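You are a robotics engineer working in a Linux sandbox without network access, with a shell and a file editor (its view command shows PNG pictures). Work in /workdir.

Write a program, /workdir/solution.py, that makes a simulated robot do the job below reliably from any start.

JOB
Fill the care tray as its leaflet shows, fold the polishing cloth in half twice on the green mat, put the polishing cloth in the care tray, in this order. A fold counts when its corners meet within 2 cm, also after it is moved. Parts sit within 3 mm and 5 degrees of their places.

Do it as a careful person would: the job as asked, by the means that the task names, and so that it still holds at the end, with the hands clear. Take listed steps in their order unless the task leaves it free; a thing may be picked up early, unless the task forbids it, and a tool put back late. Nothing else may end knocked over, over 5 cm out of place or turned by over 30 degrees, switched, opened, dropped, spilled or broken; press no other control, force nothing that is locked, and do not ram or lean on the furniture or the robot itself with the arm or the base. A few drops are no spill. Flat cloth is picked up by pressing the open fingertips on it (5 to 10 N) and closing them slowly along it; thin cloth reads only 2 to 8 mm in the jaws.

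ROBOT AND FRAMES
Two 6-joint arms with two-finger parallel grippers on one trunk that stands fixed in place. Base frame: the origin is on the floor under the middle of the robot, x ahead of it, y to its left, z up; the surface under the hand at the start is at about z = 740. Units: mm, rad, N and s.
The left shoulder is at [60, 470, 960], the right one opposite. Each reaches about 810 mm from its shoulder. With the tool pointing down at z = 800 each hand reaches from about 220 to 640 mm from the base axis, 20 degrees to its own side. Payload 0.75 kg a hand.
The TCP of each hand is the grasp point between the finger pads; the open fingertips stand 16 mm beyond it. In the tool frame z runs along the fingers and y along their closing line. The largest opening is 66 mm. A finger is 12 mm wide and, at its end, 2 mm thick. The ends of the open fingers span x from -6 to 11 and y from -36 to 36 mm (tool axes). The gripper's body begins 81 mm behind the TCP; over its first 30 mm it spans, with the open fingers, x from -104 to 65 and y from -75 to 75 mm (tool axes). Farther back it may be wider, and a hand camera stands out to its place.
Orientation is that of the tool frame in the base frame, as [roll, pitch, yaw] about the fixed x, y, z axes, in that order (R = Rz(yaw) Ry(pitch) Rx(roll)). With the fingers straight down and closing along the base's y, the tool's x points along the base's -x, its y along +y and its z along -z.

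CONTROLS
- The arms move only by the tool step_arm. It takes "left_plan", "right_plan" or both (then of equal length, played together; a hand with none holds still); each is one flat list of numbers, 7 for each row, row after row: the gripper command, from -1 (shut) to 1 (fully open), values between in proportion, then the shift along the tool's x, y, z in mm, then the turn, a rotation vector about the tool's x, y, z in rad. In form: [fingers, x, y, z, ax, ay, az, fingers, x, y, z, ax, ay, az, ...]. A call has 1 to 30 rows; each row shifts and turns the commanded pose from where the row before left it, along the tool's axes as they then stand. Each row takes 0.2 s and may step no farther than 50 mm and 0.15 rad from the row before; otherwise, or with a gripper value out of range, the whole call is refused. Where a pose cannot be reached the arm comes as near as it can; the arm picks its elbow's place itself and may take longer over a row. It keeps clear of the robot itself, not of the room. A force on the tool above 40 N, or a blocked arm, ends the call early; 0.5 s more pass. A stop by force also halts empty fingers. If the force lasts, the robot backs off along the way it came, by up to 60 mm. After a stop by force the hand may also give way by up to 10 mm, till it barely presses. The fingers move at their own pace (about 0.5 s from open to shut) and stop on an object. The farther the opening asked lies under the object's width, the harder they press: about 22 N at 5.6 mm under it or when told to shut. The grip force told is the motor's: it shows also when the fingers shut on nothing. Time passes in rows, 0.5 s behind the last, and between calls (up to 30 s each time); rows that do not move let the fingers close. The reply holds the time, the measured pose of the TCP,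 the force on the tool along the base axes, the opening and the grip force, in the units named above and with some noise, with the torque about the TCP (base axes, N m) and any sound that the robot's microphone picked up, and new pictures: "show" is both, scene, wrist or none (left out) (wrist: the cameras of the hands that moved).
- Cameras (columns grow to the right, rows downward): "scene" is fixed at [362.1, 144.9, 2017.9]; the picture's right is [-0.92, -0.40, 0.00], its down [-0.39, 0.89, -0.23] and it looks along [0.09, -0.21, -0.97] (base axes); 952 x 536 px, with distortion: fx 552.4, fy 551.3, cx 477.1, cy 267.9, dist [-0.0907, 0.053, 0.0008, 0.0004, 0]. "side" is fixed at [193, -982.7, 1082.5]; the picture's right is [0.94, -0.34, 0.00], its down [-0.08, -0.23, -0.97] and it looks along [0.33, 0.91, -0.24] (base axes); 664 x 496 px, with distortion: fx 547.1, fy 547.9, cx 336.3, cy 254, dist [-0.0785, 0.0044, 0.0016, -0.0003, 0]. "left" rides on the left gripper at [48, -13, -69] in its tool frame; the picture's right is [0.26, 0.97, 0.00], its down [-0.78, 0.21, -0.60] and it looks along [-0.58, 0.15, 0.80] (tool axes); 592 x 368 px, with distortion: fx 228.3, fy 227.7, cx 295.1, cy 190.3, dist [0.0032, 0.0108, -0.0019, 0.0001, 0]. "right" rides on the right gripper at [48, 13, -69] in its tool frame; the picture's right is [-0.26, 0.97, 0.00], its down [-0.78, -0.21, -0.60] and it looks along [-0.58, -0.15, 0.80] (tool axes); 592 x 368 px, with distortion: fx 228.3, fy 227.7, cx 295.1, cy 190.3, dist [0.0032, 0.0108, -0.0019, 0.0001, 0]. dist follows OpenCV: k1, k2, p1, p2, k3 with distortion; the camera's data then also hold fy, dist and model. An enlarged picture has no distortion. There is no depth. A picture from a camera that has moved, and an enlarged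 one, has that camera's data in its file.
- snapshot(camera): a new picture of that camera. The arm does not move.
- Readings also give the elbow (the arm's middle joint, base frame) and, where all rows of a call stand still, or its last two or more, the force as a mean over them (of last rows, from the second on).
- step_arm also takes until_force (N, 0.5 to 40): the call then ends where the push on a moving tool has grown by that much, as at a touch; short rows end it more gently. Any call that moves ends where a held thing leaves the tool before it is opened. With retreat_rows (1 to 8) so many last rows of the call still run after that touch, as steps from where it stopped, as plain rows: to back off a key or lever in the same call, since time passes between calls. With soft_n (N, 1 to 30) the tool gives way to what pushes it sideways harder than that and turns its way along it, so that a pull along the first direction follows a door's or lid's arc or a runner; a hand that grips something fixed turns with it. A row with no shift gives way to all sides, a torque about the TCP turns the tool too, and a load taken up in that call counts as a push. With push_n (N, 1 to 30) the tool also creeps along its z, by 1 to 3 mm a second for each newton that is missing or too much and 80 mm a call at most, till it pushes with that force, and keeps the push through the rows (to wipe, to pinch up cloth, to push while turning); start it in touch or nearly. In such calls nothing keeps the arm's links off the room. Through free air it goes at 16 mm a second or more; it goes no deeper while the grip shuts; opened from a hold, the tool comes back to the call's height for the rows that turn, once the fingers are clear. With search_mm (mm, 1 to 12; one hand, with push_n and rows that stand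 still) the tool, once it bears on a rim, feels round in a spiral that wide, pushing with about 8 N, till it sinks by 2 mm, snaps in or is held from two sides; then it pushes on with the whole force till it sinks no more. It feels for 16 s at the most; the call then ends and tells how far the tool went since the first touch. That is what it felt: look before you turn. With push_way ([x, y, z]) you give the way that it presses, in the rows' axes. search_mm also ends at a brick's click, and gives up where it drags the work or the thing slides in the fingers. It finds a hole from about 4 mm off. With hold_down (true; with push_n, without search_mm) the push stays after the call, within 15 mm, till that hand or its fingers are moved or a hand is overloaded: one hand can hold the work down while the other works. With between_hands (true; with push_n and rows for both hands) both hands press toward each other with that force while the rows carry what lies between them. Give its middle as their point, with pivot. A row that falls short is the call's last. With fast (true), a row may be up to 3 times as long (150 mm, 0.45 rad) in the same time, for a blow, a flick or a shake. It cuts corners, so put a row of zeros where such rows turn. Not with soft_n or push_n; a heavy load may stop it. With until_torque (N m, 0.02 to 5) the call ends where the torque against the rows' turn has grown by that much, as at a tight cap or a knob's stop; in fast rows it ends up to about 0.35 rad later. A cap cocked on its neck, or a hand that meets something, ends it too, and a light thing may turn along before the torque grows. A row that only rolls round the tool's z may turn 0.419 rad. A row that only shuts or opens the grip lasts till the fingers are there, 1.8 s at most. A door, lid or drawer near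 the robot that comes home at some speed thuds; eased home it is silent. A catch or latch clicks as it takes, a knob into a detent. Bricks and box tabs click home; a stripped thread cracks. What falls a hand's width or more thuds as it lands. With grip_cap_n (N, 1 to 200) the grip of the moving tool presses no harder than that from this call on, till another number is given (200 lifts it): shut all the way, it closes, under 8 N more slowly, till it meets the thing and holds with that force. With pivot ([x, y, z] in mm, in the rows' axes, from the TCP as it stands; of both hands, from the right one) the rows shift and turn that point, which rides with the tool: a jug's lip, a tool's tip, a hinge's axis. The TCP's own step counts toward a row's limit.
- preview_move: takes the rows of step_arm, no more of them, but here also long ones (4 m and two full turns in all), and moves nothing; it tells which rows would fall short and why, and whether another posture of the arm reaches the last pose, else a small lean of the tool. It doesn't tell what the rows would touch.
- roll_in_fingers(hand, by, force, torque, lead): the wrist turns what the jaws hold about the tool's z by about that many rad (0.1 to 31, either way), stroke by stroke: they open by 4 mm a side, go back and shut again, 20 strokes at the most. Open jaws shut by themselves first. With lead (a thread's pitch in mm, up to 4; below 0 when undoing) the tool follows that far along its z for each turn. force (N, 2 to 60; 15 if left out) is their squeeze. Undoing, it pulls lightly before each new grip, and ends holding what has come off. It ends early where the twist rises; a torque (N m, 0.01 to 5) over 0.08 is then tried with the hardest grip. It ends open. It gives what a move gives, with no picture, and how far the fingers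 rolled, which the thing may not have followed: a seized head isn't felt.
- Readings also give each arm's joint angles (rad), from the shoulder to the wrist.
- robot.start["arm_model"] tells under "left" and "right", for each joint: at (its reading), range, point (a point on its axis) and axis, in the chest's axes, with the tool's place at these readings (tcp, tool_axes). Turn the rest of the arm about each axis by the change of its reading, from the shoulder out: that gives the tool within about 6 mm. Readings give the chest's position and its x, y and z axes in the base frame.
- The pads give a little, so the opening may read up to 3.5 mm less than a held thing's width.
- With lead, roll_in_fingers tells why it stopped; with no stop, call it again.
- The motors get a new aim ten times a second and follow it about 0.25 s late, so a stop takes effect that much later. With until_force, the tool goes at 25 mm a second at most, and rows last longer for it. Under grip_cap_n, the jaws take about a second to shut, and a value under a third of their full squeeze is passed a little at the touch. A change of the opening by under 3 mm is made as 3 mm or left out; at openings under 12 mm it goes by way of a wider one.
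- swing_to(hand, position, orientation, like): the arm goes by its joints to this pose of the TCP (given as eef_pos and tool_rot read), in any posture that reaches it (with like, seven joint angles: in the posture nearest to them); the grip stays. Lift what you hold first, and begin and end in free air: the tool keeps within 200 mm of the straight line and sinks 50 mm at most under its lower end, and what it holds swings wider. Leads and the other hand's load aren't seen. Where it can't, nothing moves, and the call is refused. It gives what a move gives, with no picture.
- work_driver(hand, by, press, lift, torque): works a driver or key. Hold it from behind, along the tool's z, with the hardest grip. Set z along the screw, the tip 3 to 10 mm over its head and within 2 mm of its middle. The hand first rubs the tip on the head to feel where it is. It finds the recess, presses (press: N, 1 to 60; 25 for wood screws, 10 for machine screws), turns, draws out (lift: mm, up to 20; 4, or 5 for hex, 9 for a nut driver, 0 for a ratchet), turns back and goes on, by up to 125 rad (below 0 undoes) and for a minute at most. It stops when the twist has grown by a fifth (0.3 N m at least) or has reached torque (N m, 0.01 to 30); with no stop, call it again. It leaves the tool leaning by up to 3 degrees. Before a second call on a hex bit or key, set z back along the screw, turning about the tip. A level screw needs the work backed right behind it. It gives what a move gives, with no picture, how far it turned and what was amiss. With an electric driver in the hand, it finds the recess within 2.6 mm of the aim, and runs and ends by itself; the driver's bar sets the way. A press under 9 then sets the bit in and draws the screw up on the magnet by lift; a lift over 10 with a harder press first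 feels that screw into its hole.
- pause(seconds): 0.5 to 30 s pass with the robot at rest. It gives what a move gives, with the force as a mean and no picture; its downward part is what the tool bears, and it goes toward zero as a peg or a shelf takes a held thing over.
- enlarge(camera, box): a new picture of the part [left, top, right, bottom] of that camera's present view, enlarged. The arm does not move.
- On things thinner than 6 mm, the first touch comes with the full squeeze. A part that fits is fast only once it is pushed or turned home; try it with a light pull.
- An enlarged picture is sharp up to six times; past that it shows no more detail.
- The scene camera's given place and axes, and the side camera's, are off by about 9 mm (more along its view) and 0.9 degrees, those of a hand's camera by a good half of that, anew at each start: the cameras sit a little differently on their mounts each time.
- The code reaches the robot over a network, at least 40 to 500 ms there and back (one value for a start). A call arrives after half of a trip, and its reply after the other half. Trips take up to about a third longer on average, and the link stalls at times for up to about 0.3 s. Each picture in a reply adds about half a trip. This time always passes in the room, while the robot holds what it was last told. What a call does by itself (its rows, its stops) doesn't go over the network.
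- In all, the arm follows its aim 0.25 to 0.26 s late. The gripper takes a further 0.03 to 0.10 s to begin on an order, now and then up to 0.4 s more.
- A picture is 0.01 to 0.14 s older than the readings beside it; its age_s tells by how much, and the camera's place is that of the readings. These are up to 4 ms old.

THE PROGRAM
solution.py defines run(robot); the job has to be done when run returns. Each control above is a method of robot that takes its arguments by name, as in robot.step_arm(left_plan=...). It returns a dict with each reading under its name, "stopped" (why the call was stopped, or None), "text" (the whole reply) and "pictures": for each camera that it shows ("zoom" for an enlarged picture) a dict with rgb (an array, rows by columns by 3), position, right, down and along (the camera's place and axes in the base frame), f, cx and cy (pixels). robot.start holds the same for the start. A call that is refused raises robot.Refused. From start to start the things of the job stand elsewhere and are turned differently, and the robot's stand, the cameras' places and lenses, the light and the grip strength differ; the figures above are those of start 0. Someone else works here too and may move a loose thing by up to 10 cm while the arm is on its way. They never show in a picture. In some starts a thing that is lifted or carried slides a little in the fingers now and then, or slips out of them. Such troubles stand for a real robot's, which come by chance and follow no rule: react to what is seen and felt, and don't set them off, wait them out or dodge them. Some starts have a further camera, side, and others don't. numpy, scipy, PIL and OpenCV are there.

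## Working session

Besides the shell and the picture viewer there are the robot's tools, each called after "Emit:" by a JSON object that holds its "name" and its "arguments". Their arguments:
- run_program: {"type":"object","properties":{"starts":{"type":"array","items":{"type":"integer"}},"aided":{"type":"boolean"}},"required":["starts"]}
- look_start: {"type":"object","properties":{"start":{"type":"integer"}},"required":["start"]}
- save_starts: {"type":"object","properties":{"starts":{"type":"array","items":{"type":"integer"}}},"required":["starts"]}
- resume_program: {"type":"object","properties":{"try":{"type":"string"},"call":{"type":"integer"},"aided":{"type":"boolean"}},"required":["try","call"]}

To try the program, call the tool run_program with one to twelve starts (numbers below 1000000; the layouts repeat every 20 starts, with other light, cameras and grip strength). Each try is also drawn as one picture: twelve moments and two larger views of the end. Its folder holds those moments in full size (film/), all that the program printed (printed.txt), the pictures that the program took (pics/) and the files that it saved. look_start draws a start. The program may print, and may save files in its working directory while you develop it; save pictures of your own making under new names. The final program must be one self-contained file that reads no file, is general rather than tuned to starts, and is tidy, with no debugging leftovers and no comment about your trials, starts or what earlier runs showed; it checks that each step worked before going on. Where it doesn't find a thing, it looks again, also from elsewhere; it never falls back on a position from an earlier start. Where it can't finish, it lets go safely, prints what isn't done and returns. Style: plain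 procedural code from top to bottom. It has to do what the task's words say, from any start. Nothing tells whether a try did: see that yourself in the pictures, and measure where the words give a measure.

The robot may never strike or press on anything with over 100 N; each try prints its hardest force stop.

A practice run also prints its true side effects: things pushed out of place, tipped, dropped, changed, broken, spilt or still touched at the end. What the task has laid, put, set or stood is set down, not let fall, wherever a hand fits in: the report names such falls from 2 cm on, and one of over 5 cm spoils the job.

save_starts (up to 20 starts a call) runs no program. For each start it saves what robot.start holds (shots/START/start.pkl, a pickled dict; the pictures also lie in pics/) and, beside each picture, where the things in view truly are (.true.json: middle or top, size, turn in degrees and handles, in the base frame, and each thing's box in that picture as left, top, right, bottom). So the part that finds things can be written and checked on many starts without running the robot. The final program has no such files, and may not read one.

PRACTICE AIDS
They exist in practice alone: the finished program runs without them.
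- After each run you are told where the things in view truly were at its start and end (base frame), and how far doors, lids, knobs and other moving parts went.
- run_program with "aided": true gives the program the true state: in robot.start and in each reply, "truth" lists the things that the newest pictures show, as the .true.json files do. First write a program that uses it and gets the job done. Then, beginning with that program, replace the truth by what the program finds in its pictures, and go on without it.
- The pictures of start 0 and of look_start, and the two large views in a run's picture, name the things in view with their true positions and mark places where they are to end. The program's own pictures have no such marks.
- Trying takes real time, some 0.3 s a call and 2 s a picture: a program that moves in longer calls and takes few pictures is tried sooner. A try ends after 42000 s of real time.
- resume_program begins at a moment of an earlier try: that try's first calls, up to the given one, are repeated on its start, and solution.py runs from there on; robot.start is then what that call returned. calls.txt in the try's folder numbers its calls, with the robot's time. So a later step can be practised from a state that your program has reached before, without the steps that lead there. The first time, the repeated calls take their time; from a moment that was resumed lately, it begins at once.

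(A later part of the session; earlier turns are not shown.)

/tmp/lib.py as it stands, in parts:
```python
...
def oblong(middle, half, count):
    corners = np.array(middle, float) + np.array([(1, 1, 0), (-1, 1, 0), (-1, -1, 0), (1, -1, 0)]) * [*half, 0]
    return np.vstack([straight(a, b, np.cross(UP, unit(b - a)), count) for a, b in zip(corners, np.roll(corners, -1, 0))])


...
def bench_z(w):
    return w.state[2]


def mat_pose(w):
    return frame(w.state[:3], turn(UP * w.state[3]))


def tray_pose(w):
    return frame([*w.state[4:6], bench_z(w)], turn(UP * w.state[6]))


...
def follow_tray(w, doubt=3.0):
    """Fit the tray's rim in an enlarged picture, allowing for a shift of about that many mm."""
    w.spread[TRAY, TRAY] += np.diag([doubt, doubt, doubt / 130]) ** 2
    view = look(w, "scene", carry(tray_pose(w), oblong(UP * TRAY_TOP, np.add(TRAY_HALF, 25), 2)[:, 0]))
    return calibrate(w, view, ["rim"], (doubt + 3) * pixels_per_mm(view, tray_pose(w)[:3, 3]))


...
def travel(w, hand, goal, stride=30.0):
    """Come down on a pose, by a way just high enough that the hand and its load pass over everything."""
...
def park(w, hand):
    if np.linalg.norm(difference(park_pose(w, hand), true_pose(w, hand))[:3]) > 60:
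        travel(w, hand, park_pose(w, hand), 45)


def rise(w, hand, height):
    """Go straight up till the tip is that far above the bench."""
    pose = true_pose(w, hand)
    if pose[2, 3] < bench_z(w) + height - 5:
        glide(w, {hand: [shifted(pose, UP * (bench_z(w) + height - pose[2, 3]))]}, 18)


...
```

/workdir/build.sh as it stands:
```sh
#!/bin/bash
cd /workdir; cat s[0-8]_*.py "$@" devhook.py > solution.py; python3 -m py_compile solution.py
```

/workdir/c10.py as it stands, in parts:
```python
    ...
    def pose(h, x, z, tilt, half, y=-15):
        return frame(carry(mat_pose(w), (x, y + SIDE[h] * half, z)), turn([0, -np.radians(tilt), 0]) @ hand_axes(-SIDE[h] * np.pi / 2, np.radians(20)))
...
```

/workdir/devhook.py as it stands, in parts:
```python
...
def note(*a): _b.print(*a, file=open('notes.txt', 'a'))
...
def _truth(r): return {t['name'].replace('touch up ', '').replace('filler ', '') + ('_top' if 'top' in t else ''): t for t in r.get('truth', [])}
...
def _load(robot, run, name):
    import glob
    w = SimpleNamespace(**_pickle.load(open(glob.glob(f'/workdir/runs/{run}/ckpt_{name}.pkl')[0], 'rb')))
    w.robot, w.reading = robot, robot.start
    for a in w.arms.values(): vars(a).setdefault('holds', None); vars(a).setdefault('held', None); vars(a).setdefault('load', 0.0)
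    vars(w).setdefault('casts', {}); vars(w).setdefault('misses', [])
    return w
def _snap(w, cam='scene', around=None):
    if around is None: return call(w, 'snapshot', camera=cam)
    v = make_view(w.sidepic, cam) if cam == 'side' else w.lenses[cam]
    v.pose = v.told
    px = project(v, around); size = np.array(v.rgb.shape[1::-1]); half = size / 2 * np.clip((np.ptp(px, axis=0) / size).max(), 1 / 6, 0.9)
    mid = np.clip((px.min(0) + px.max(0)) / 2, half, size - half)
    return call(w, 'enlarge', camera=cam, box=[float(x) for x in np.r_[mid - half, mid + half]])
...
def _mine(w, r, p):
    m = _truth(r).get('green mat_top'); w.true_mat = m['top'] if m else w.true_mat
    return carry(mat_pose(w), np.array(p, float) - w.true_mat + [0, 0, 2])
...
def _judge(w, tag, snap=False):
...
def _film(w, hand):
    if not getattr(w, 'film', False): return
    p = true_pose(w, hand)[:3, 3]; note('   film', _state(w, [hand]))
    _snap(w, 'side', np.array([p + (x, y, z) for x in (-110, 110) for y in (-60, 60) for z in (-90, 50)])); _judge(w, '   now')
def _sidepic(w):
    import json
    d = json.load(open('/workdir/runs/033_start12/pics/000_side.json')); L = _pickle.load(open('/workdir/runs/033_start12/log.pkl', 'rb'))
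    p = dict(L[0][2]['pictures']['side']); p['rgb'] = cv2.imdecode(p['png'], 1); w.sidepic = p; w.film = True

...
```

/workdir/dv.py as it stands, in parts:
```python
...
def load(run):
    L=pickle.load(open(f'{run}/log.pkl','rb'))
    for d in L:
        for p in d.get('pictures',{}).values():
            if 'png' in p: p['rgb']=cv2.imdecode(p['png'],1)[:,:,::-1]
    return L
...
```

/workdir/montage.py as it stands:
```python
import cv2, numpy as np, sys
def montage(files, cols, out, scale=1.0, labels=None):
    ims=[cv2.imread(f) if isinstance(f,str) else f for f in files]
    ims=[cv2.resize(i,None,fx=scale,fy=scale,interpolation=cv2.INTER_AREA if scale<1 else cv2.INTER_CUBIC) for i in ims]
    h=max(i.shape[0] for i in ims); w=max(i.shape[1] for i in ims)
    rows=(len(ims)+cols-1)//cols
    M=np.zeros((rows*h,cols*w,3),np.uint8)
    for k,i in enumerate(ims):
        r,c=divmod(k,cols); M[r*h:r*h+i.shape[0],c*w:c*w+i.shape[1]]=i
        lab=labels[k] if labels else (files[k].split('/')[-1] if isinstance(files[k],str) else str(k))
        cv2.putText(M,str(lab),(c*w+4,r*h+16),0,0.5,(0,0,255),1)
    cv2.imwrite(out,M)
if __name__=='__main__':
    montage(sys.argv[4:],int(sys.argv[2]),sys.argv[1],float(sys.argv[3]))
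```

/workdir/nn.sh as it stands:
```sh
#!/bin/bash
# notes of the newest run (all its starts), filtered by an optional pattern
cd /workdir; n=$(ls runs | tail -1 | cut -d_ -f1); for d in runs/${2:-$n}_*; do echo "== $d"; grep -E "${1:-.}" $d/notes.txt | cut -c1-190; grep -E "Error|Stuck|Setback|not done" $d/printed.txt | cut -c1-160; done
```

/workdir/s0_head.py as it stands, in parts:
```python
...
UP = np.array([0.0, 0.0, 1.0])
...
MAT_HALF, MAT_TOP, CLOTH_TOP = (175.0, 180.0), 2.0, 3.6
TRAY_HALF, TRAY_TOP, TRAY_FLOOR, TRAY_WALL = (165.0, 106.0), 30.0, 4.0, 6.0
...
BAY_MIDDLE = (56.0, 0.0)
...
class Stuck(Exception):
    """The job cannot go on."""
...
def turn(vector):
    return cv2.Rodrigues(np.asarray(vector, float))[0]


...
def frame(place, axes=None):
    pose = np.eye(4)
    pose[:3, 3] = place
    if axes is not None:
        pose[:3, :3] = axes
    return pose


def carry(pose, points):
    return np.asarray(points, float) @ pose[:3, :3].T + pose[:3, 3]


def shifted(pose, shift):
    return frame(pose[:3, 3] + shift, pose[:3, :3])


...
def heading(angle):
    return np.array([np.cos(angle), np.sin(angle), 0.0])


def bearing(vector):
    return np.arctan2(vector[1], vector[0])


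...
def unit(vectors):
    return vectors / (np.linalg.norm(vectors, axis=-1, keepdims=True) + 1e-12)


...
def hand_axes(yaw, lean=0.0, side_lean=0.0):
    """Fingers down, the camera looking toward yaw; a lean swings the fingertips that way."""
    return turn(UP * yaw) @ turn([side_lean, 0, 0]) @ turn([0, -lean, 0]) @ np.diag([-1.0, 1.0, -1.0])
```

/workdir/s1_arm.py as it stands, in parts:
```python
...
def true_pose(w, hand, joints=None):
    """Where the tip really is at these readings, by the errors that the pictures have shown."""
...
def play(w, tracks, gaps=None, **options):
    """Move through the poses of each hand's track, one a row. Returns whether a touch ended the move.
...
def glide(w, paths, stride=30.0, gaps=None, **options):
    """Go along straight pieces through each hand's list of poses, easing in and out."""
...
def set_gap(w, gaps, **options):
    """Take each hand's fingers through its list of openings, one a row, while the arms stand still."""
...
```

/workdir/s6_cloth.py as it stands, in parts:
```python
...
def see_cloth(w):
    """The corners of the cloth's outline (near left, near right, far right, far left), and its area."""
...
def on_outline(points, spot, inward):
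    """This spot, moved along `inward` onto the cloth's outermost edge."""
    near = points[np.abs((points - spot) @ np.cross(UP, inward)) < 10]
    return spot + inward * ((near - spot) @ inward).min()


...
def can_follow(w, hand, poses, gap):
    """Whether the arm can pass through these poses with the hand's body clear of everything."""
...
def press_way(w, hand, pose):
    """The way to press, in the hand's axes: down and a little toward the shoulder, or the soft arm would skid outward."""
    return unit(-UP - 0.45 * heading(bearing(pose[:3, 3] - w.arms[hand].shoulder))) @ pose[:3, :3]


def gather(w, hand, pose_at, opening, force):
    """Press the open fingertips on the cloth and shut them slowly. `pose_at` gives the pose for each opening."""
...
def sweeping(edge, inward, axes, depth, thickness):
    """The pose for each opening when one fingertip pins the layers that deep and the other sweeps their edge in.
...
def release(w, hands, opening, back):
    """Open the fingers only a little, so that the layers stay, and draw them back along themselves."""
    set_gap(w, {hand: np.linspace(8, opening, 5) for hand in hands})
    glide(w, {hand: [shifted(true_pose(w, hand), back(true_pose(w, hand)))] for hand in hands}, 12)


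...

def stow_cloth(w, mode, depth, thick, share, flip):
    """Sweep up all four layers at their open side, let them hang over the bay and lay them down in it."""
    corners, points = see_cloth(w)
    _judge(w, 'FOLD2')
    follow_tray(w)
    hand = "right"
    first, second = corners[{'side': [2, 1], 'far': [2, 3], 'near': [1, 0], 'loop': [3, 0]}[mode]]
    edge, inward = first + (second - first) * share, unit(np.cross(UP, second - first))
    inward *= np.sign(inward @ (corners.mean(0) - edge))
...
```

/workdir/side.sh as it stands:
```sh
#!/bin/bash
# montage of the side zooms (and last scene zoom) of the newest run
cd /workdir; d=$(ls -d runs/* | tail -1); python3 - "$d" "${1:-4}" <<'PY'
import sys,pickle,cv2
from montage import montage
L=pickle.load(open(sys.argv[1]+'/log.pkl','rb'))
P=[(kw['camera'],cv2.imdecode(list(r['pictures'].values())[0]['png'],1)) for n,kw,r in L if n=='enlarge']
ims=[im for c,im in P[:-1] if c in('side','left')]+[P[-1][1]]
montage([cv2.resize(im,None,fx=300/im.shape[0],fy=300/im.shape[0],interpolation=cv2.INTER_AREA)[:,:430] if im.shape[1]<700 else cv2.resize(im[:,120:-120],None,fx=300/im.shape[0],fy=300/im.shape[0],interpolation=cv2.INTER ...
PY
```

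View /workdir/v/a.png

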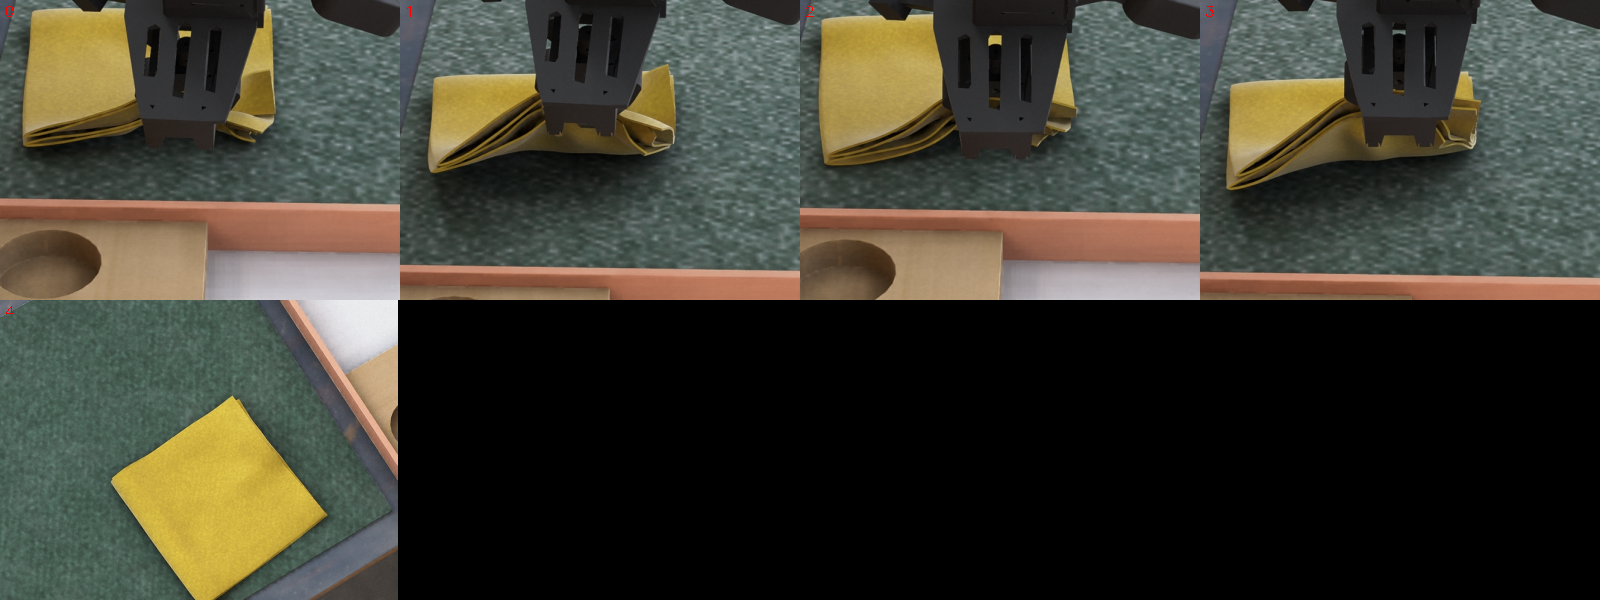

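```bash
cd /workdir && python3 - <<'EOF'
import pickle,numpy as np
np.set_printoptions(precision=1,suppress=True,linewidth=170)
L=pickle.load(open('runs/050_start12/log.pkl','rb'))
for i,(n,kw,r) in enumerate(L):
    if n=='step_arm' and (6<=i<=9 or 15<=i<=20 or 30<=i<=38):
        print(i,{k:v for k,v in kw.items() if k in('push_n','until_force')},len(kw.get('right_plan',[]))//7,round(r['time_s'],1),r['right_eef_pos'],np.degrees(r['right_tool_rot']),r['right_force'],r['right_finger_gap'],r['right_finger_force'])
print(L[8][2]['text'][:700])
print(np.array(L[8][1]['right_plan']).reshape(-1,7)*[33,1,1,1,57,57,57]+[33,0,0,0,0,0,0])
EOF
```

```text
6 {} 5 214.6 [410.1, -129.9, 768.5] [170.5  -4.5 169.9] [-1.9, -1.9, 1.2] 47.5 0.1
7 {'until_force': 4} 6 216.2 [411.5, -128.9, 765.2] [170.7  -4.5 169.3] [-2.8, -0.9, 0.5] 47.5 0.0
8 {'push_n': 11.0} 16 218.9 [413.3, -130.4, 764.9] [169.8  -4.9 168.2] [-1.0, -0.3, 1.7] 30.2 0.1
9 {} 7 221.1 [414.0, -128.0, 846.3] [168.8  -4.8 168.7] [0.5, -0.4, -2.0] 30.6 0.0
15 {'until_force': 4} 6 233.8 [412.2, -131.2, 764.7] [171.8  -4.  169.3] [-1.2, -0.4, 0.3] 47.5 0.0
16 {'push_n': 11.0} 16 237.8 [424.7, -122.5, 767.0] [154.3  -4.  168.7] [-5.4, -11.5, 20.0] 9.4 2.9
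17 {'push_n': 1.0} 6 239.1 [423.5, -122.2, 767.1] [154.8  -4.4 168.2] [0.0, 0.0, 1.4] 8.3 0.4
18 {} 3 240.4 [423.9, -121.9, 767.7] [154.4  -4.3 168.6] [-0.1, -0.4, 3.3] 4.3 17.8
31 {} 21 265.1 [414.8, -126.2, 779.6] [170.5  -4.7 174.2] [-1.5, -2.7, 2.1] 53.6 0.0
32 {} 5 266.9 [415.9, -128.6, 768.3] [171.2  -4.2 174.4] [-1.5, -1.9, 1.8] 53.6 0.1
33 {'until_force': 4} 6 268.6 [418.2, -126.9, 765.4] [170.7  -3.8 173.7] [-1.0, -1.1, 1.7] 53.6 0.1
34 {'push_n': 11.0} 18 273.8 [431.2, -114.7, 768.0] [150.7  -4.1 172.3] [-1.2, -3.7, 13.7] 7.9 0.1
35 {'push_n': 1.0} 6 275.9 [427.9, -113.6, 768.4] [151.3  -4.4 172.8] [0.9, -0.1, 4.1] 4.3 20.2
38 {} 8 278.9 [421.4, -103.5, 804.0] [152.1  -5.7 173.9] [-0.3, 0.3, -2.3] 4.0 18.8
time_s: 218.9
left_eef_pos: [255.1, 578.8, 1006.0]
left_tool_rot: [-3.112, -0.028, 3.046]
left_force: [-0.1, -1.0, -0.6]
left_wrist_torque: [0.05, -0.08, 0.03]
left_finger_gap: 40.0
left_finger_force: 0.1
left_joint angles: [-0.515, -0.405, 0.0, 2.157, 0.007, 1.431, -0.611]
left_elbow: [5.0, 439.1, 1258.9]
right_eef_pos: [413.3, -130.4, 764.9]
right_tool_rot: [2.963, -0.086, 2.936]
right_force: [-1.0, -0.3, 1.7]
right_wrist_torque: [0.04, -0.08, 0.04]
right_finger_gap: 30.2
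right_finger_force: 0.1
right_joint angles: [0.693, 0.702, 0.0, 1.553, 0.244, 0.813, 0.745]
right_elbow: [244.0, -317.1, 1151.0]
right joints allow a turn about the tool's z of: [2.269, -3.665]
chest position: [0.1, 0.1, 
[[48.   0.   0.   0.  -0.   0.  -0. ]
 [48.   0.   0.   0.  -0.   0.  -0. ]
 [48.   0.   0.   0.  -0.   0.  -0. ]
 [48.   0.   0.   0.  -0.   0.  -0. ]
 [48.   0.   0.   0.  -0.   0.  -0. ]
 [44.5  0.3  3.1  0.4 -0.5  0.  -0. ]
 [40.9  0.3  3.1  0.4 -0.6  0.  -0. ]
 [37.4 -0.   1.6  0.2 -0.7  0.   0. ]
 [33.8 -0.1  1.5  0.2 -0.8  0.   0. ]
 [30.3 -0.2  1.5  0.2 -1.   0.   0. ]
 [26.7 -0.4  1.4  0.1 -1.3  0.   0. ]
 [23.2 -0.6  1.3  0.1 -1.7  0.   0. ]
 [19.6 -1.   1.1  0.  -2.3  0.   0.1]
 [16.1 -1.6  0.8 -0.1 -3.3  0.   0.1]
 [12.5 -2.9  0.2 -0.4 -5.3  0.   0.1]
 [ 9.  -0.6 -0.1 -0.1 -1.1 -0.   0. ]]
```

```bash
cd /workdir && python3 - <<'EOF'
s=open('s6_cloth.py').read()
s=s[:s.index("def stow_cloth")]+'''def stow_cloth(w, depth=42, thick=4.8, share=0.45, force=10.0):
    """Sweep up all four layers at their open side, let them hang over the bay and lay them down in it."""
    corners, points = see_cloth(w)
    _judge(w, 'FOLD2')
    follow_tray(w)
    hand, inward = "right", unit(np.cross(corners[1] - corners[2], UP))
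    edge = on_outline(points, corners[2] + (corners[1] - corners[2]) * share, inward)
    yaw = bearing(inward) - np.pi / 2
    aside = (edge - corners.mean(0)) @ heading(yaw)

    def way(lean):
        steps = [(55, 160, 20), (58, 112, 22), (30, 74, 26), (-2, 42, 28), (depth - 76, 13, 28)]
        lifts = [frame(edge + along * inward + UP * z, hand_axes(yaw, lean, np.radians(22))) for along, z in ((depth + 10, 50), (depth + 45, 160))]
        return [sweeping(edge, inward, hand_axes(yaw, lean), depth, thick)] + lifts + [
            tray_pose(w) @ frame((BAY_MIDDLE[0] + aside, y, TRAY_FLOOR + z), hand_axes(0, lean, np.radians(tilt))) for y, z, tilt in steps]

    plans = [way(lean) for lean in np.radians([0, 8, 15, 22, 30, 38])]
    plans = [poses for poses in plans if can_follow(w, hand, [poses[0](depth + 8), poses[0](0)] + poses[1:], 26)]
    if not plans:
        raise Stuck("the folded cloth is out of reach")
    pose_at, *poses = plans[0]
    note('carry:', depth, thick, share, force, 'lean', np.degrees(np.arcsin(poses[-1][0, 2])).round())
    gather(w, hand, pose_at, float(depth + 8), force)
    glide(w, {hand: poses[:1]}, 10)
    note('   lifted', w.reading[hand + '_finger_gap'], w.reading[hand + '_finger_force'])
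    glide(w, {hand: poses[1:2]}, 12); _film(w, hand)
    glide(w, {hand: poses[2:3]}, 20); _film(w, hand)
    note('   over', w.reading[hand + '_finger_gap'])
    glide(w, {hand: poses[3:]}, 10); _film(w, hand)
    release(w, [hand], 30, lambda pose: -60 * pose[:3, 2])
    see_cloth(w)
    _judge(w, 'BAY')
'''
open('s6_cloth.py','w').write(s)
EOF
cp q3.py q5.py; cat > q3.py <<'EOF'
def run(robot):
    w = _load(robot, '047_start12', 'fold2'); _sidepic(w)
    stow_cloth(w)
EOF
./build.sh q3.py
```

```text
(no output)
```

Emit:
{"name": "resume_program", "arguments": {"try": "047_start12", "call": 87, "aided": true}}

```text
start 12: the program ran to its end; ended at 248 s after 21 calls; force stops 0; side effects: none; picture: runs/051_start12/film.png
truly, at the start (base frame, mm): polish tin middle [421.0, 244.0, 758.0], turned 155.0 degrees; oil bottle middle [331.0, 229.0, 784.0], turned -67.0 degrees; wax brush middle [479.0, 377.0, 781.0], turned -111.0 degrees; beech touch up pen middle [500.0, 220.0, 792.0], turned -90.0 degrees; white touch up pen middle [500.0, 300.0, 792.0], turned -90.0 degrees; beech filler stick middle [665.0, 277.0, 770.0], turned -81.0 degrees; white filler stick middle [698.0, 192.0, 770.0], turned -148.0 degrees; polishing cloth middle [475.0, -19.0, 744.0], its own corners [[323.0, 108.0, 743.0], [340.0, -169.0, 743.0], [626.0, -137.0, 743.0], [611.0, 118.0, 743.0]], 94% lying open; green mat top [470.0, -15.0, 742.0], turned -90.0 degrees; care tray top [526.0, -320.0, 744.0], turned -90.0 degrees; care tray middle [470.0, -320.0, 755.0], turned -90.0 degrees; small drawer box middle [570.0, 580.0, 762.0], turned -90.0 degrees
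truly, at the end (base frame, mm): polish tin middle [421.0, 244.0, 758.0], turned 155.0 degrees; oil bottle middle [331.0, 229.0, 784.0], turned -67.0 degrees; wax brush middle [479.0, 377.0, 781.0], turned -111.0 degrees; beech touch up pen middle [500.0, 220.0, 792.0], turned -90.0 degrees; white touch up pen middle [500.0, 300.0, 792.0], turned -90.0 degrees; beech filler stick middle [665.0, 277.0, 770.0], turned -81.0 degrees; white filler stick middle [698.0, 192.0, 770.0], turned -148.0 degrees; polishing cloth middle [483.0, -247.0, 760.0], its own corners [[556.0, -362.0, 745.0], [448.0, -140.0, 743.0], [455.0, -165.0, 743.0], [534.0, -362.0, 745.0]], 34% lying open; green mat top [470.0, -15.0, 742.0], turned -90.0 degrees; care tray top [526.0, -320.0, 744.0], turned -90.0 degrees; riser side middle [365.0, -630.0, 780.0], turned 90.0 degrees; riser divider middle [435.0, -630.0, 780.0], turned 90.0 degrees; riser side middle [505.0, -630.0, 780.0], turned 90.0 degrees; care tray middle [470.0, -320.0, 755.0], turned -90.0 degrees; small drawer box middle [570.0, 580.0, 762.0], turned -90.0 degrees
cpu 1.5
```

```bash
cd /workdir && ./nn.sh; ./side.sh 4
```

```text
== runs/051_start12
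   cloth [[-160, 17], [-160, -123], [-19, -125], [-15, 17]] area 210
FOLD2 worst 9 from FR: NR [-1, -3, -1] NL [0, 4, 4] FL [-2, -5, 2] top 758.0
carry: 42 4.8 0.45 10.0 lean 0.0
   shut [ 2. -1.  2.] [ 6. -2.  3.] 10.8 21
   lifted 10.8 21.6
   film r: p[395.1 -57.6 904.8] F[ 1.2  0.7 -2.6] gap 10.4 20.6
   now worst 171 from FR: NR [8, 8, 0] NL [-13, 41, 165] FL [-37, 47, 148] top 929.0
   film r: p[ 534.1 -271.7  902.7] F[-4.8 -1.8 -1.6] gap 10.8 20.6
   now worst 252 from FR: NR [-4, 19, 0] NL [114, -146, 149] FL [92, -148, 147] top 928.0
   over 10.8
   film r: p[ 534.2 -357.1  756. ] F[1. 0. 1.] gap 10.4 20.9
   now worst 246 from FR: NR [-6, 24, 0] NL [96, -200, 2] FL [73, -200, 2] top 793.0
   cloth [[-88, -154], [-11, -366], [102, -355], [-24, -109]] area 264
BAY worst 247 from FR: NR [-7, 25, 0] NL [100, -198, 2] FL [78, -198, 2] top 792.0
   hull in bay [[-139.0, 156.0], [-67.0, -60.0], [45.0, -41.0], [-80.0, 201.0]]
```

View /workdir/v/a.png

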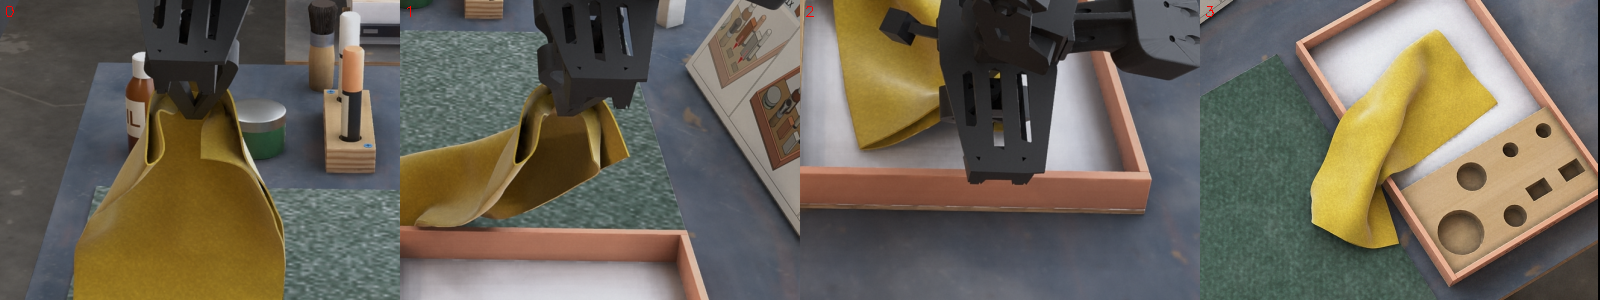

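```bash
cd /workdir && cat > q3.py <<'EOF'
def rel(w, tag):
    r = _snap(w, 'scene', carry(mat_pose(w), oblong((-60, -60, 0), (140, 140), 2)[:, 0])); c = _truth(r).get('polishing cloth')
    if c is None: note(tag, 'not seen'); return
    C = carry(np.linalg.inv(mat_pose(w)), _mine(w, r, c['own_corners']))
    note(tag, 'worst', round(max(np.linalg.norm(a - b) for a in C for b in C)), C[[1, 2, 3, 0]].round().astype(int).tolist())
def _film2(w, hand):
    p = true_pose(w, hand)[:3, 3]
    _snap(w, 'side', np.array([p + (x, y, z) for x in (-70, 70) for y in (-40, 40) for z in (-30, 40)]))
def scoop(edge, inward, axes, pin, path):
    poses, gaps = [], []
    for tip in path:
        (du, dz), (u, z) = np.subtract(pin, tip), np.add(pin, tip) / 2
        poses.append(frame(edge + inward * u + UP * (z + MAT_TOP - CLOTH_TOP), turn(np.cross(inward, UP) * np.arctan2(dz, du)) @ axes)); gaps.append(np.hypot(du, dz))
    return poses, gaps
def trial(w, pin, path, share, force, cuts=()):
    corners, points = see_cloth(w)
    hand, inward = "right", unit(np.cross(corners[1] - corners[2], UP))
    edge = on_outline(points, corners[2] + (corners[1] - corners[2]) * share, inward)
    poses, gaps = scoop(edge, inward, hand_axes(bearing(inward) - np.pi / 2, 0), pin, path)
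    note('TRIAL', pin, force)
    arm, first = w.arms[hand], poses[0]
    arm.gap = gaps[0]
    travel(w, hand, shifted(first, UP * 16))
    glide(w, {hand: [shifted(first, UP * 5)]}, 4)
    glide(w, {hand: [shifted(first, -UP * 5)]}, 3, until_force=4)
    touch, way = true_pose(w, hand), [float(value) for value in press_way(w, hand, first)]
    track = [shifted(pose, (touch - first)[:3, 3]) for pose in poses]
    def where():
        p, g = true_pose(w, hand), w.reading['right_finger_gap']
        tips = sorted((round(float((t - edge) @ inward), 1), round(float(t[2] - bench_z(w) - MAT_TOP), 1)) for t in carry(p, [(0, g / 2, 0), (0, -g / 2, 0)]))
        return tips, g, w.reading['right_finger_force'], w.reading['right_force']
    note('   touch', *where())
    marks = [0, *cuts, len(track)]
    try:
        for a, b in zip(marks, marks[1:]):
            play(w, {hand: track[a:b]}, {hand: gaps[a:b]}, push_n=force, push_way=way)
            note('   at', path[b - 1], *where())
            if cuts: _film2(w, hand)
    except Setback as e: note(e); rise(w, hand, 80); return
    for series in ([9] * 4 + [0, 0], [6, 0, 0], [6, 0, 0]):
        set_gap(w, {hand: series}, push_n=1.0, push_way=way)
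        if w.reading[hand + "_finger_force"] > 17: break
    note('   shut', *where())
    start = true_pose(w, hand)
    glide(w, {hand: [shifted(start, UP * 45 + inward * 8)]}, 8)
    rel(w, f"   lifted {w.reading['right_finger_gap']} {w.reading['right_finger_force']}"); _film2(w, hand)
    glide(w, {hand: [shifted(start, UP * 5)]}, 8)
    release(w, [hand], 30, lambda pose: UP * 80)
    park(w, hand); rel(w, '   after')
ROCK = [(-8, 0), (-4, 0), (0, 0), (4, 0), (6, 2), (7.5, 6), (9, 10), (11.5, 13), (15, 15), (19, 14), (22, 10), (24, 6), (26, 2), (29, 0), (31, 0)]
def run(robot):
    w = _load(robot, '047_start12', 'fold2'); _sidepic(w)
    trial(w, (40, 5.5), ROCK, 0.45, 8.0, (5, 9, 12))
    trial(w, (40, 5.5), ROCK, 0.45, 8.0)
    trial(w, (40, 5.5), ROCK, 0.45, 8.0)
EOF
./build.sh q3.py
```

```text
(no output)
```

Emit:
{"name": "resume_program", "arguments": {"try": "047_start12", "call": 87, "aided": true}}

```text
start 12: the program ran to its end; ended at 317 s after 56 calls; force stops 0; side effects: none; picture: runs/052_start12/film.png
truly, at the start (base frame, mm): polish tin middle [421.0, 244.0, 758.0], turned 155.0 degrees; oil bottle middle [331.0, 229.0, 784.0], turned -67.0 degrees; wax brush middle [479.0, 377.0, 781.0], turned -111.0 degrees; beech touch up pen middle [500.0, 220.0, 792.0], turned -90.0 degrees; white touch up pen middle [500.0, 300.0, 792.0], turned -90.0 degrees; beech filler stick middle [665.0, 277.0, 770.0], turned -81.0 degrees; white filler stick middle [698.0, 192.0, 770.0], turned -148.0 degrees; polishing cloth middle [475.0, -19.0, 744.0], its own corners [[323.0, 108.0, 743.0], [340.0, -169.0, 743.0], [626.0, -137.0, 743.0], [611.0, 118.0, 743.0]], 94% lying open; green mat top [470.0, -15.0, 742.0],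 turned -90.0 degrees; care tray top [526.0, -320.0, 744.0], turned -90.0 degrees; care tray middle [470.0, -320.0, 755.0], turned -90.0 degrees; small drawer box middle [570.0, 580.0, 762.0], turned -90.0 degrees
truly, at the end (base frame, mm): polish tin middle [421.0, 244.0, 758.0], turned 155.0 degrees; oil bottle middle [331.0, 229.0, 784.0], turned -67.0 degrees; wax brush middle [479.0, 377.0, 781.0], turned -111.0 degrees; beech touch up pen middle [500.0, 220.0, 792.0], turned -90.0 degrees; white touch up pen middle [500.0, 300.0, 792.0], turned -90.0 degrees; beech filler stick middle [665.0, 277.0, 770.0], turned -81.0 degrees; white filler stick middle [698.0, 192.0, 770.0], turned -148.0 degrees; polishing cloth middle [387.0, -62.0, 746.0], its own corners [[459.0, -115.0, 758.0], [440.0, -125.0, 743.0], [455.0, -128.0, 754.0], [460.0, -123.0, 754.0]], 26% lying open; green mat top [470.0, -15.0, 742.0], turned -90.0 degrees; care tray top [526.0, -320.0, 744.0], turned -90.0 degrees; riser side middle [365.0, -630.0, 780.0], turned 90.0 degrees; riser divider middle [435.0, -630.0, 780.0], turned 90.0 degrees; riser side middle [505.0, -630.0, 780.0], turned 90.0 degrees; care tray middle [470.0, -320.0, 755.0], turned -90.0 degrees; small drawer box middle [570.0, 580.0, 762.0], turned -90.0 degrees
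cpu 3.0
```

```bash
cd /workdir && ./nn.sh; ./side.sh 4
```

```text
== runs/052_start12
   cloth [[-160, 17], [-160, -123], [-19, -125], [-15, 17]] area 210
TRIAL (40, 5.5) 8.0
   touch [(-9.3, 2.0), (39.4, 7.3)] 49.0 0.3 [-1.0, -0.3, 2.5]
   at (6, 2) [(1.0, 2.0), (35.0, 5.9)] 34.2 0.9 [-2.9, -4.3, 10.2]
   at (15, 15) [(12.5, 14.3), (36.5, 5.3)] 25.6 0.1 [-1.1, -3.3, 10.6]
   at (24, 6) [(19.2, 6.2), (34.0, 4.6)] 14.8 0.2 [0.5, -4.3, 17.0]
   !! 13 stopped in row 5 (right hand): the held thing left the tool; the commanded pose is now the measured one
   !! 14 stopped in row 6 (right hand): the held thing left the tool; the commanded pose is now the measured one
   at (31, 0) [(31.0, 4.9), (39.8, 9.8)] 10.1 0.1 [-1.5, -0.3, 2.5]
   shut [(37.8, 5.1), (40.0, 6.4)] 2.5 23.0 [-1.1, -1.3, 3.7]
   lifted 2.5 23.0 worst 62 [[-17, -122, 3], [-18, -120, 5], [-30, -105, 39], [-28, -83, 50]]
   after worst 20 [[-17, -122, 3], [-18, -121, 5], [-18, -112, 8], [-19, -105, 14]]
   cloth [[-160, 18], [-160, -123], [-19, -123], [-16, 22]] area 211
TRIAL (40, 5.5) 8.0
   touch [(-10.5, 1.8), (38.2, 7.0)] 49.0 0.5 [0.0, -0.9, 2.3]
   at (31, 0) [(22.5, 4.5), (32.2, 8.3)] 10.4 3.5 [-2.5, -6.5, 17.1]
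   shut [(23.5, 5.1), (27.5, 6.6)] 4.3 17.7 [-0.2, -1.6, 2.2]
   lifted 4.3 17.0 worst 59 [[-56, -108, 15], [-35, -115, 41], [-24, -108, 46], [-18, -97, 59]]
   after worst 24 [[-35, -110, 3], [-21, -122, 6], [-13, -114, 7], [-12, -108, 11]]
   cloth [[-162, 14], [-151, -128], [-13, -115], [-17, 20]] area 206
TRIAL (40, 5.5) 8.0
   touch [(-7.4, 1.8), (40.5, 7.1)] 48.2 0.1 [-0.3, -0.3, 1.1]
   !! 46 stopped in row 19 (right hand): the held thing left the tool; the commanded pose is now the measured one
   at (31, 0) [(18.6, 4.4), (31.5, 9.2)] 13.7 0.8 [-2.4, -0.2, -0.1]
   shut [(25.6, 5.0), (28.9, 6.2)] 3.6 23.0 [-1.1, -1.1, 2.1]
   lifted 3.6 22.9 worst 34 [[-34, -99, 44], [-19, -98, 59], [-14, -83, 64], [-14, -77, 61]]
   after worst 26 [[-30, -110, 3], [-15, -113, 14], [-10, -108, 14], [-11, -100, 18]]
```

View /workdir/v/a.png

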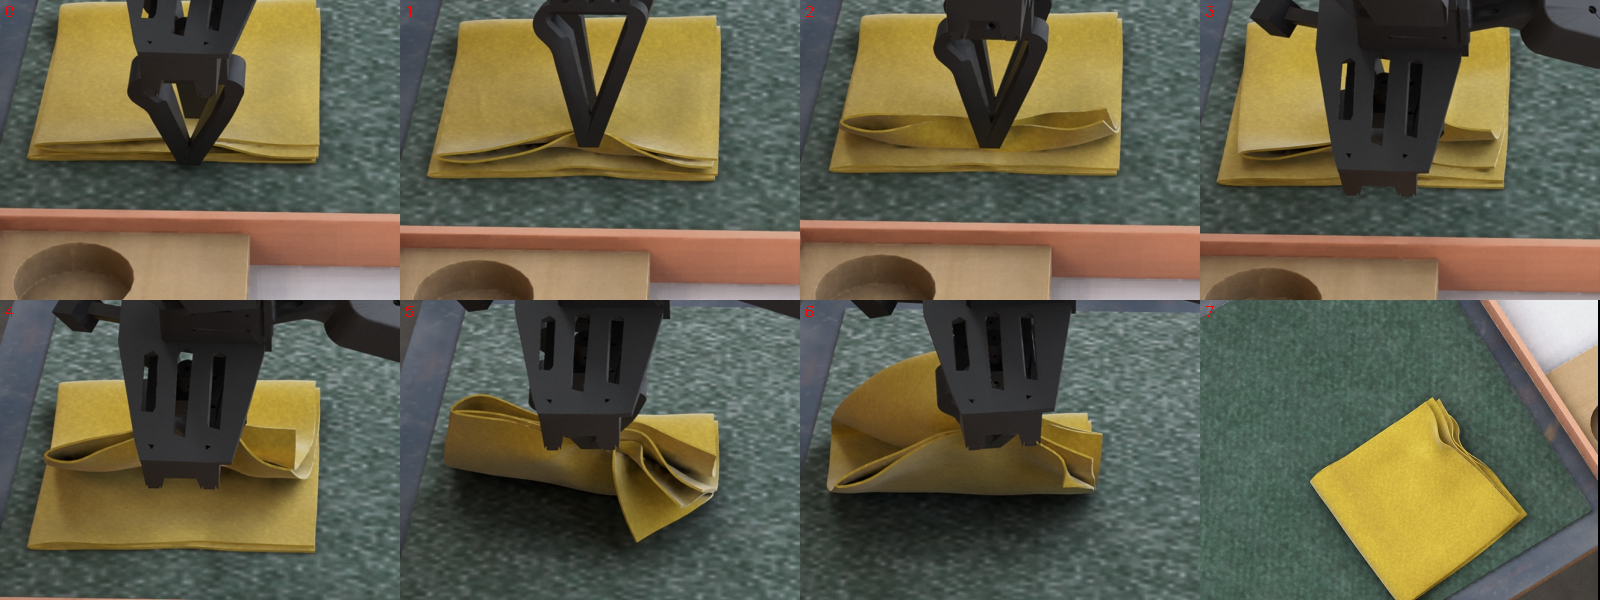

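```bash
cd /workdir && cp q3.py q5.py && grep -h "shut" runs/047_start*/notes.txt | cut -c1-70 | head -20; cat > q3.py <<'EOF'
def run(robot):
    w = _load(robot, '047_start12', 'fold2'); hand = 'right'
    for gap, tilt, spot in ((3, 0, (-85, -140)), (3, 0, (-85, -90)), (48, 10, (-70, -128)), (48, 0, (-85, -108)), (48, 0, (-70, -80))):
        pose = mat_pose(w) @ frame((*spot, MAT_TOP), hand_axes(0, 0, np.radians(tilt)))
        w.arms[hand].gap = gap
        def where():
            p, g = true_pose(w, hand), w.reading['right_finger_gap']
            return [round(float(t[2] - bench_z(w) - MAT_TOP), 1) for t in carry(p, [(0, -g / 2, 0), (0, g / 2, 0)])], w.reading['right_force'][2]
        travel(w, hand, shifted(pose, UP * 25))
        glide(w, {hand: [shifted(pose, UP * 11)]}, 4)
        glide(w, {hand: [shifted(pose, -UP * 4)]}, 3, until_force=4)
        out = [where()]
        for f in (3, 8, 14):
            set_gap(w, {hand: [gap] * 5}, push_n=float(f), push_way=[float(v) for v in press_way(w, hand, pose)]); out.append(where())
        note(gap, tilt, spot, out)
        rise(w, hand, 30)
EOF
./build.sh q3.py
```

```text
   shut [ 1. -1.  2.] [-1. -2.  2.] 2.3 18
   shut [2. 0. 2.] [-3.  0.  3.] 2.0 32
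   shut [ 3. -1.  2.] [ 0. -2.  2.] 2.1 32
   shut [2. 2. 4.] [3. 4. 3.] 2.1 21
   shut [-2.  1.  1.] [ 4.  4. -0.] 2.5 24
   shut [ 0. -0.  2.] [ 3. -3.  3.] 3.9 22
   shut [ 4. -1.  3.] [ 1. -6.  3.] 2.9 3
   shut [1. 0. 3.] [-0.  1.  3.] 2.2 23
   shut [ 1. -0.  0.] [ 4. -3. -0.] 5.0 22
   shut [ 1. -1.  2.] [ 8. -1. -0.] 3.2 23
   shut [ 1. -2.  3.] [ 2. -2.  2.] 2.0 31
   shut [ 1. -1.  3.] [-2. -1.  3.] 2.0 33
   shut [ 2. -0.  1.] [ 3. -2. -1.] 3.0 33
```

Emit:
{"name": "resume_program", "arguments": {"try": "047_start12", "call": 87}}

```text
start 12: the program ran to its end; ended at 255 s after 36 calls; force stops 0; side effects: none; picture: runs/053_start12/film.png
truly, at the start (base frame, mm): polish tin middle [421.0, 244.0, 758.0], turned 155.0 degrees; oil bottle middle [331.0, 229.0, 784.0], turned -67.0 degrees; wax brush middle [479.0, 377.0, 781.0], turned -111.0 degrees; beech touch up pen middle [500.0, 220.0, 792.0], turned -90.0 degrees; white touch up pen middle [500.0, 300.0, 792.0], turned -90.0 degrees; beech filler stick middle [665.0, 277.0, 770.0], turned -81.0 degrees; white filler stick middle [698.0, 192.0, 770.0], turned -148.0 degrees; polishing cloth middle [475.0, -19.0, 744.0], its own corners [[323.0, 108.0, 743.0], [340.0, -169.0, 743.0], [626.0, -137.0, 743.0], [611.0, 118.0, 743.0]], 94% lying open; green mat top [470.0, -15.0, 742.0], turned -90.0 degrees; care tray top [526.0, -320.0, 744.0], turned -90.0 degrees; care tray middle [470.0, -320.0, 755.0], turned -90.0 degrees; small drawer box middle [570.0, 580.0, 762.0], turned -90.0 degrees
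truly, at the end (base frame, mm): polish tin middle [421.0, 244.0, 758.0], turned 155.0 degrees; oil bottle middle [331.0, 229.0, 784.0], turned -67.0 degrees; wax brush middle [479.0, 377.0, 781.0], turned -111.0 degrees; beech touch up pen middle [500.0, 220.0, 792.0], turned -90.0 degrees; white touch up pen middle [500.0, 300.0, 792.0], turned -90.0 degrees; beech filler stick middle [665.0, 277.0, 770.0], turned -81.0 degrees; white filler stick middle [698.0, 192.0, 770.0], turned -148.0 degrees; polishing cloth middle [386.0, -67.0, 745.0], its own corners [[454.0, -130.0, 749.0], [453.0, -137.0, 744.0], [454.0, -134.0, 745.0], [452.0, -139.0, 747.0]], 27% lying open; green mat top [470.0, -15.0, 742.0], turned -90.0 degrees; care tray top [523.0, -327.0, 744.0], turned -88.0 degrees; care tray middle [467.0, -329.0, 755.0], turned -88.0 degrees; care kit leaflet middle [817.0, -108.0, 873.0], turned -83.0 degrees; riser side middle [365.0, -630.0, 780.0], turned 90.0 degrees; riser divider middle [435.0, -630.0, 780.0], turned 90.0 degrees
cpu 1.3
```

```bash
cd /workdir && ./nn.sh; python3 -c "
import pickle
from types import SimpleNamespace
d=pickle.load(open('runs/047_start12/ckpt_fold2.pkl','rb')); print(d['state'][:4])"
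```

```text
== runs/053_start12
3 0 (-85, -140) [([56.1, 56.1], 7.6), ([56.0, 56.0], 8.0), ([53.0, 53.0], 8.7), ([37.0, 37.0], 6.1)]
3 0 (-85, -90) [([34.5, 34.5], 6.9), ([34.3, 34.2], 7.0), ([30.4, 30.4], 8.0), ([21.3, 21.3], 13.5)]
48 10 (-70, -128) [([27.7, 27.1], -2.1), ([25.1, 25.6], 4.4), ([21.7, 23.0], 8.1), ([18.4, 20.3], 15.0)]
48 0 (-85, -108) [([43.8, 42.7], -9.2), ([39.7, 40.2], 1.3), ([33.7, 35.1], 5.3), ([25.2, 27.5], 10.4)]
48 0 (-70, -80) [([46.8, 46.4], -5.9), ([41.8, 42.8], 1.3), ([31.9, 33.6], 5.3), ([22.1, 24.5], 10.2)]
[ 4.75007469e+02 -2.04891553e+01  7.39639098e+02 -7.17142323e-03]
```

```bash
cd /workdir && sed -i "s/hand = 'right'$/hand = 'right'; park(w, 'left')/" q3.py && ./build.sh q3.py
```

```text
(no output)
```

Emit:
{"name": "resume_program", "arguments": {"try": "047_start12", "call": 87}}

```text
start 12: the program ran to its end; ended at 268 s after 36 calls; force stops 0; side effects: none; picture: runs/054_start12/film.png
truly, at the start (base frame, mm): polish tin middle [421.0, 244.0, 758.0], turned 155.0 degrees; oil bottle middle [331.0, 229.0, 784.0], turned -67.0 degrees; wax brush middle [479.0, 377.0, 781.0], turned -111.0 degrees; beech touch up pen middle [500.0, 220.0, 792.0], turned -90.0 degrees; white touch up pen middle [500.0, 300.0, 792.0], turned -90.0 degrees; beech filler stick middle [665.0, 277.0, 770.0], turned -81.0 degrees; white filler stick middle [698.0, 192.0, 770.0], turned -148.0 degrees; polishing cloth middle [475.0, -19.0, 744.0], its own corners [[323.0, 108.0, 743.0], [340.0, -169.0, 743.0], [626.0, -137.0, 743.0], [611.0, 118.0, 743.0]], 94% lying open; green mat top [470.0, -15.0, 742.0], turned -90.0 degrees; care tray top [526.0, -320.0, 744.0], turned -90.0 degrees; care tray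 middle [470.0, -320.0, 755.0], turned -90.0 degrees; small drawer box middle [570.0, 580.0, 762.0], turned -90.0 degrees
truly, at the end (base frame, mm): polish tin middle [421.0, 244.0, 758.0], turned 155.0 degrees; oil bottle middle [331.0, 229.0, 784.0], turned -67.0 degrees; wax brush middle [479.0, 377.0, 781.0], turned -111.0 degrees; beech touch up pen middle [500.0, 220.0, 792.0], turned -90.0 degrees; white touch up pen middle [500.0, 300.0, 792.0], turned -90.0 degrees; beech filler stick middle [665.0, 277.0, 770.0], turned -81.0 degrees; white filler stick middle [698.0, 192.0, 770.0], turned -148.0 degrees; polishing cloth middle [386.0, -68.0, 745.0], its own corners [[455.0, -132.0, 748.0], [453.0, -137.0, 743.0], [454.0, -135.0, 744.0], [454.0, -137.0, 746.0]], 27% lying open; green mat top [470.0, -15.0, 742.0], turned -90.0 degrees; care tray top [526.0, -320.0, 744.0], turned -90.0 degrees; care tray middle [470.0, -320.0, 755.0], turned -90.0 degrees; small drawer box middle [570.0, 580.0, 762.0], turned -90.0 degrees; care kit leaflet middle [817.0, -108.0, 873.0], turned -83.0 degrees
cpu 0.8
```

```bash
cd /workdir && ./nn.sh
```

```text
== runs/054_start12
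3 0 (-85, -140) [([1.8, 1.8], 3.1), ([1.6, 1.7], 14.8), ([1.7, 1.8], 7.7), ([1.6, 1.7], 17.7)]
3 0 (-85, -90) [([5.5, 5.5], 3.8), ([5.3, 5.2], 6.9), ([5.1, 5.1], 10.8), ([4.9, 4.9], 16.1)]
48 10 (-70, -128) [([2.1, 11.1], 1.1), ([1.9, 11.1], 10.1), ([1.9, 11.1], 12.3), ([1.9, 11.4], 17.8)]
48 0 (-85, -108) [([5.0, 4.9], 3.2), ([4.7, 4.6], 6.0), ([4.4, 4.6], 10.9), ([3.8, 4.4], 16.6)]
48 0 (-70, -80) [([6.1, 5.8], 3.5), ([5.7, 5.5], 9.7), ([5.7, 5.5], 10.6), ([5.5, 5.8], 16.3)]
```

```bash
cd /workdir && python3 - <<'EOF'
s=open('q5.py').read()
s=s[:s.index("ROCK = ")]+"""ROCK = [(-8, 0), (-4, 0), (0, 0), (3, 0), (6, 0), (8, 2), (9.5, 6), (11, 10), (13.5, 13), (17, 14), (21, 12), (24, 8), (26, 4), (28, 1), (30, 0), (31, 0)]
PLAIN = [(u, 0) for u in np.linspace(-8, 31, 13)]
def run(robot):
    w = _load(robot, '047_start12', 'fold2'); _sidepic(w)
    trial(w, (40, 2.8), PLAIN, 0.45, 7.0)
    trial(w, (40, 2.0), PLAIN, 0.45, 7.0)
    trial(w, (40, 2.8), ROCK, 0.45, 7.0)
    trial(w, (40, 2.8), PLAIN, 0.45, 7.0, (5, 9))
"""
open('q3.py','w').write(s)
EOF
./build.sh q3.py
```

```text
(no output)
```

Emit:
{"name": "resume_program", "arguments": {"try": "047_start12", "call": 87, "aided": true}}

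```text
start 12: the program ran to its end; ended at 346 s after 68 calls; force stops 0; side effects: none; picture: runs/055_start12/film.png
truly, at the start (base frame, mm): polish tin middle [421.0, 244.0, 758.0], turned 155.0 degrees; oil bottle middle [331.0, 229.0, 784.0], turned -67.0 degrees; wax brush middle [479.0, 377.0, 781.0], turned -111.0 degrees; beech touch up pen middle [500.0, 220.0, 792.0], turned -90.0 degrees; white touch up pen middle [500.0, 300.0, 792.0], turned -90.0 degrees; beech filler stick middle [665.0, 277.0, 770.0], turned -81.0 degrees; white filler stick middle [698.0, 192.0, 770.0], turned -148.0 degrees; polishing cloth middle [475.0, -19.0, 744.0], its own corners [[323.0, 108.0, 743.0], [340.0, -169.0, 743.0], [626.0, -137.0, 743.0], [611.0, 118.0, 743.0]], 94% lying open; green mat top [470.0, -15.0, 742.0], turned -90.0 degrees; care tray top [526.0, -320.0, 744.0], turned -90.0 degrees; care tray middle [470.0, -320.0, 755.0], turned -90.0 degrees; small drawer box middle [570.0, 580.0, 762.0], turned -90.0 degrees
truly, at the end (base frame, mm): polish tin middle [421.0, 244.0, 758.0], turned 155.0 degrees; oil bottle middle [331.0, 229.0, 784.0], turned -67.0 degrees; wax brush middle [479.0, 377.0, 781.0], turned -111.0 degrees; beech touch up pen middle [500.0, 220.0, 792.0], turned -90.0 degrees; white touch up pen middle [500.0, 300.0, 792.0], turned -90.0 degrees; beech filler stick middle [665.0, 277.0, 770.0], turned -81.0 degrees; white filler stick middle [698.0, 192.0, 770.0], turned -148.0 degrees; polishing cloth middle [386.0, -68.0, 747.0], its own corners [[462.0, -127.0, 748.0], [437.0, -142.0, 744.0], [444.0, -141.0, 745.0], [457.0, -133.0, 747.0]], 26% lying open; green mat top [470.0, -15.0, 742.0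], turned -90.0 degrees; care tray top [526.0, -320.0, 744.0], turned -90.0 degrees; riser side middle [365.0, -630.0, 780.0], turned 90.0 degrees; riser divider middle [435.0, -630.0, 780.0], turned 90.0 degrees; riser side middle [505.0, -630.0, 780.0], turned 90.0 degrees; care tray middle [470.0, -320.0, 755.0], turned -90.0 degrees; small drawer box middle [570.0, 580.0, 762.0], turned -90.0 degrees
cpu 3.6
```

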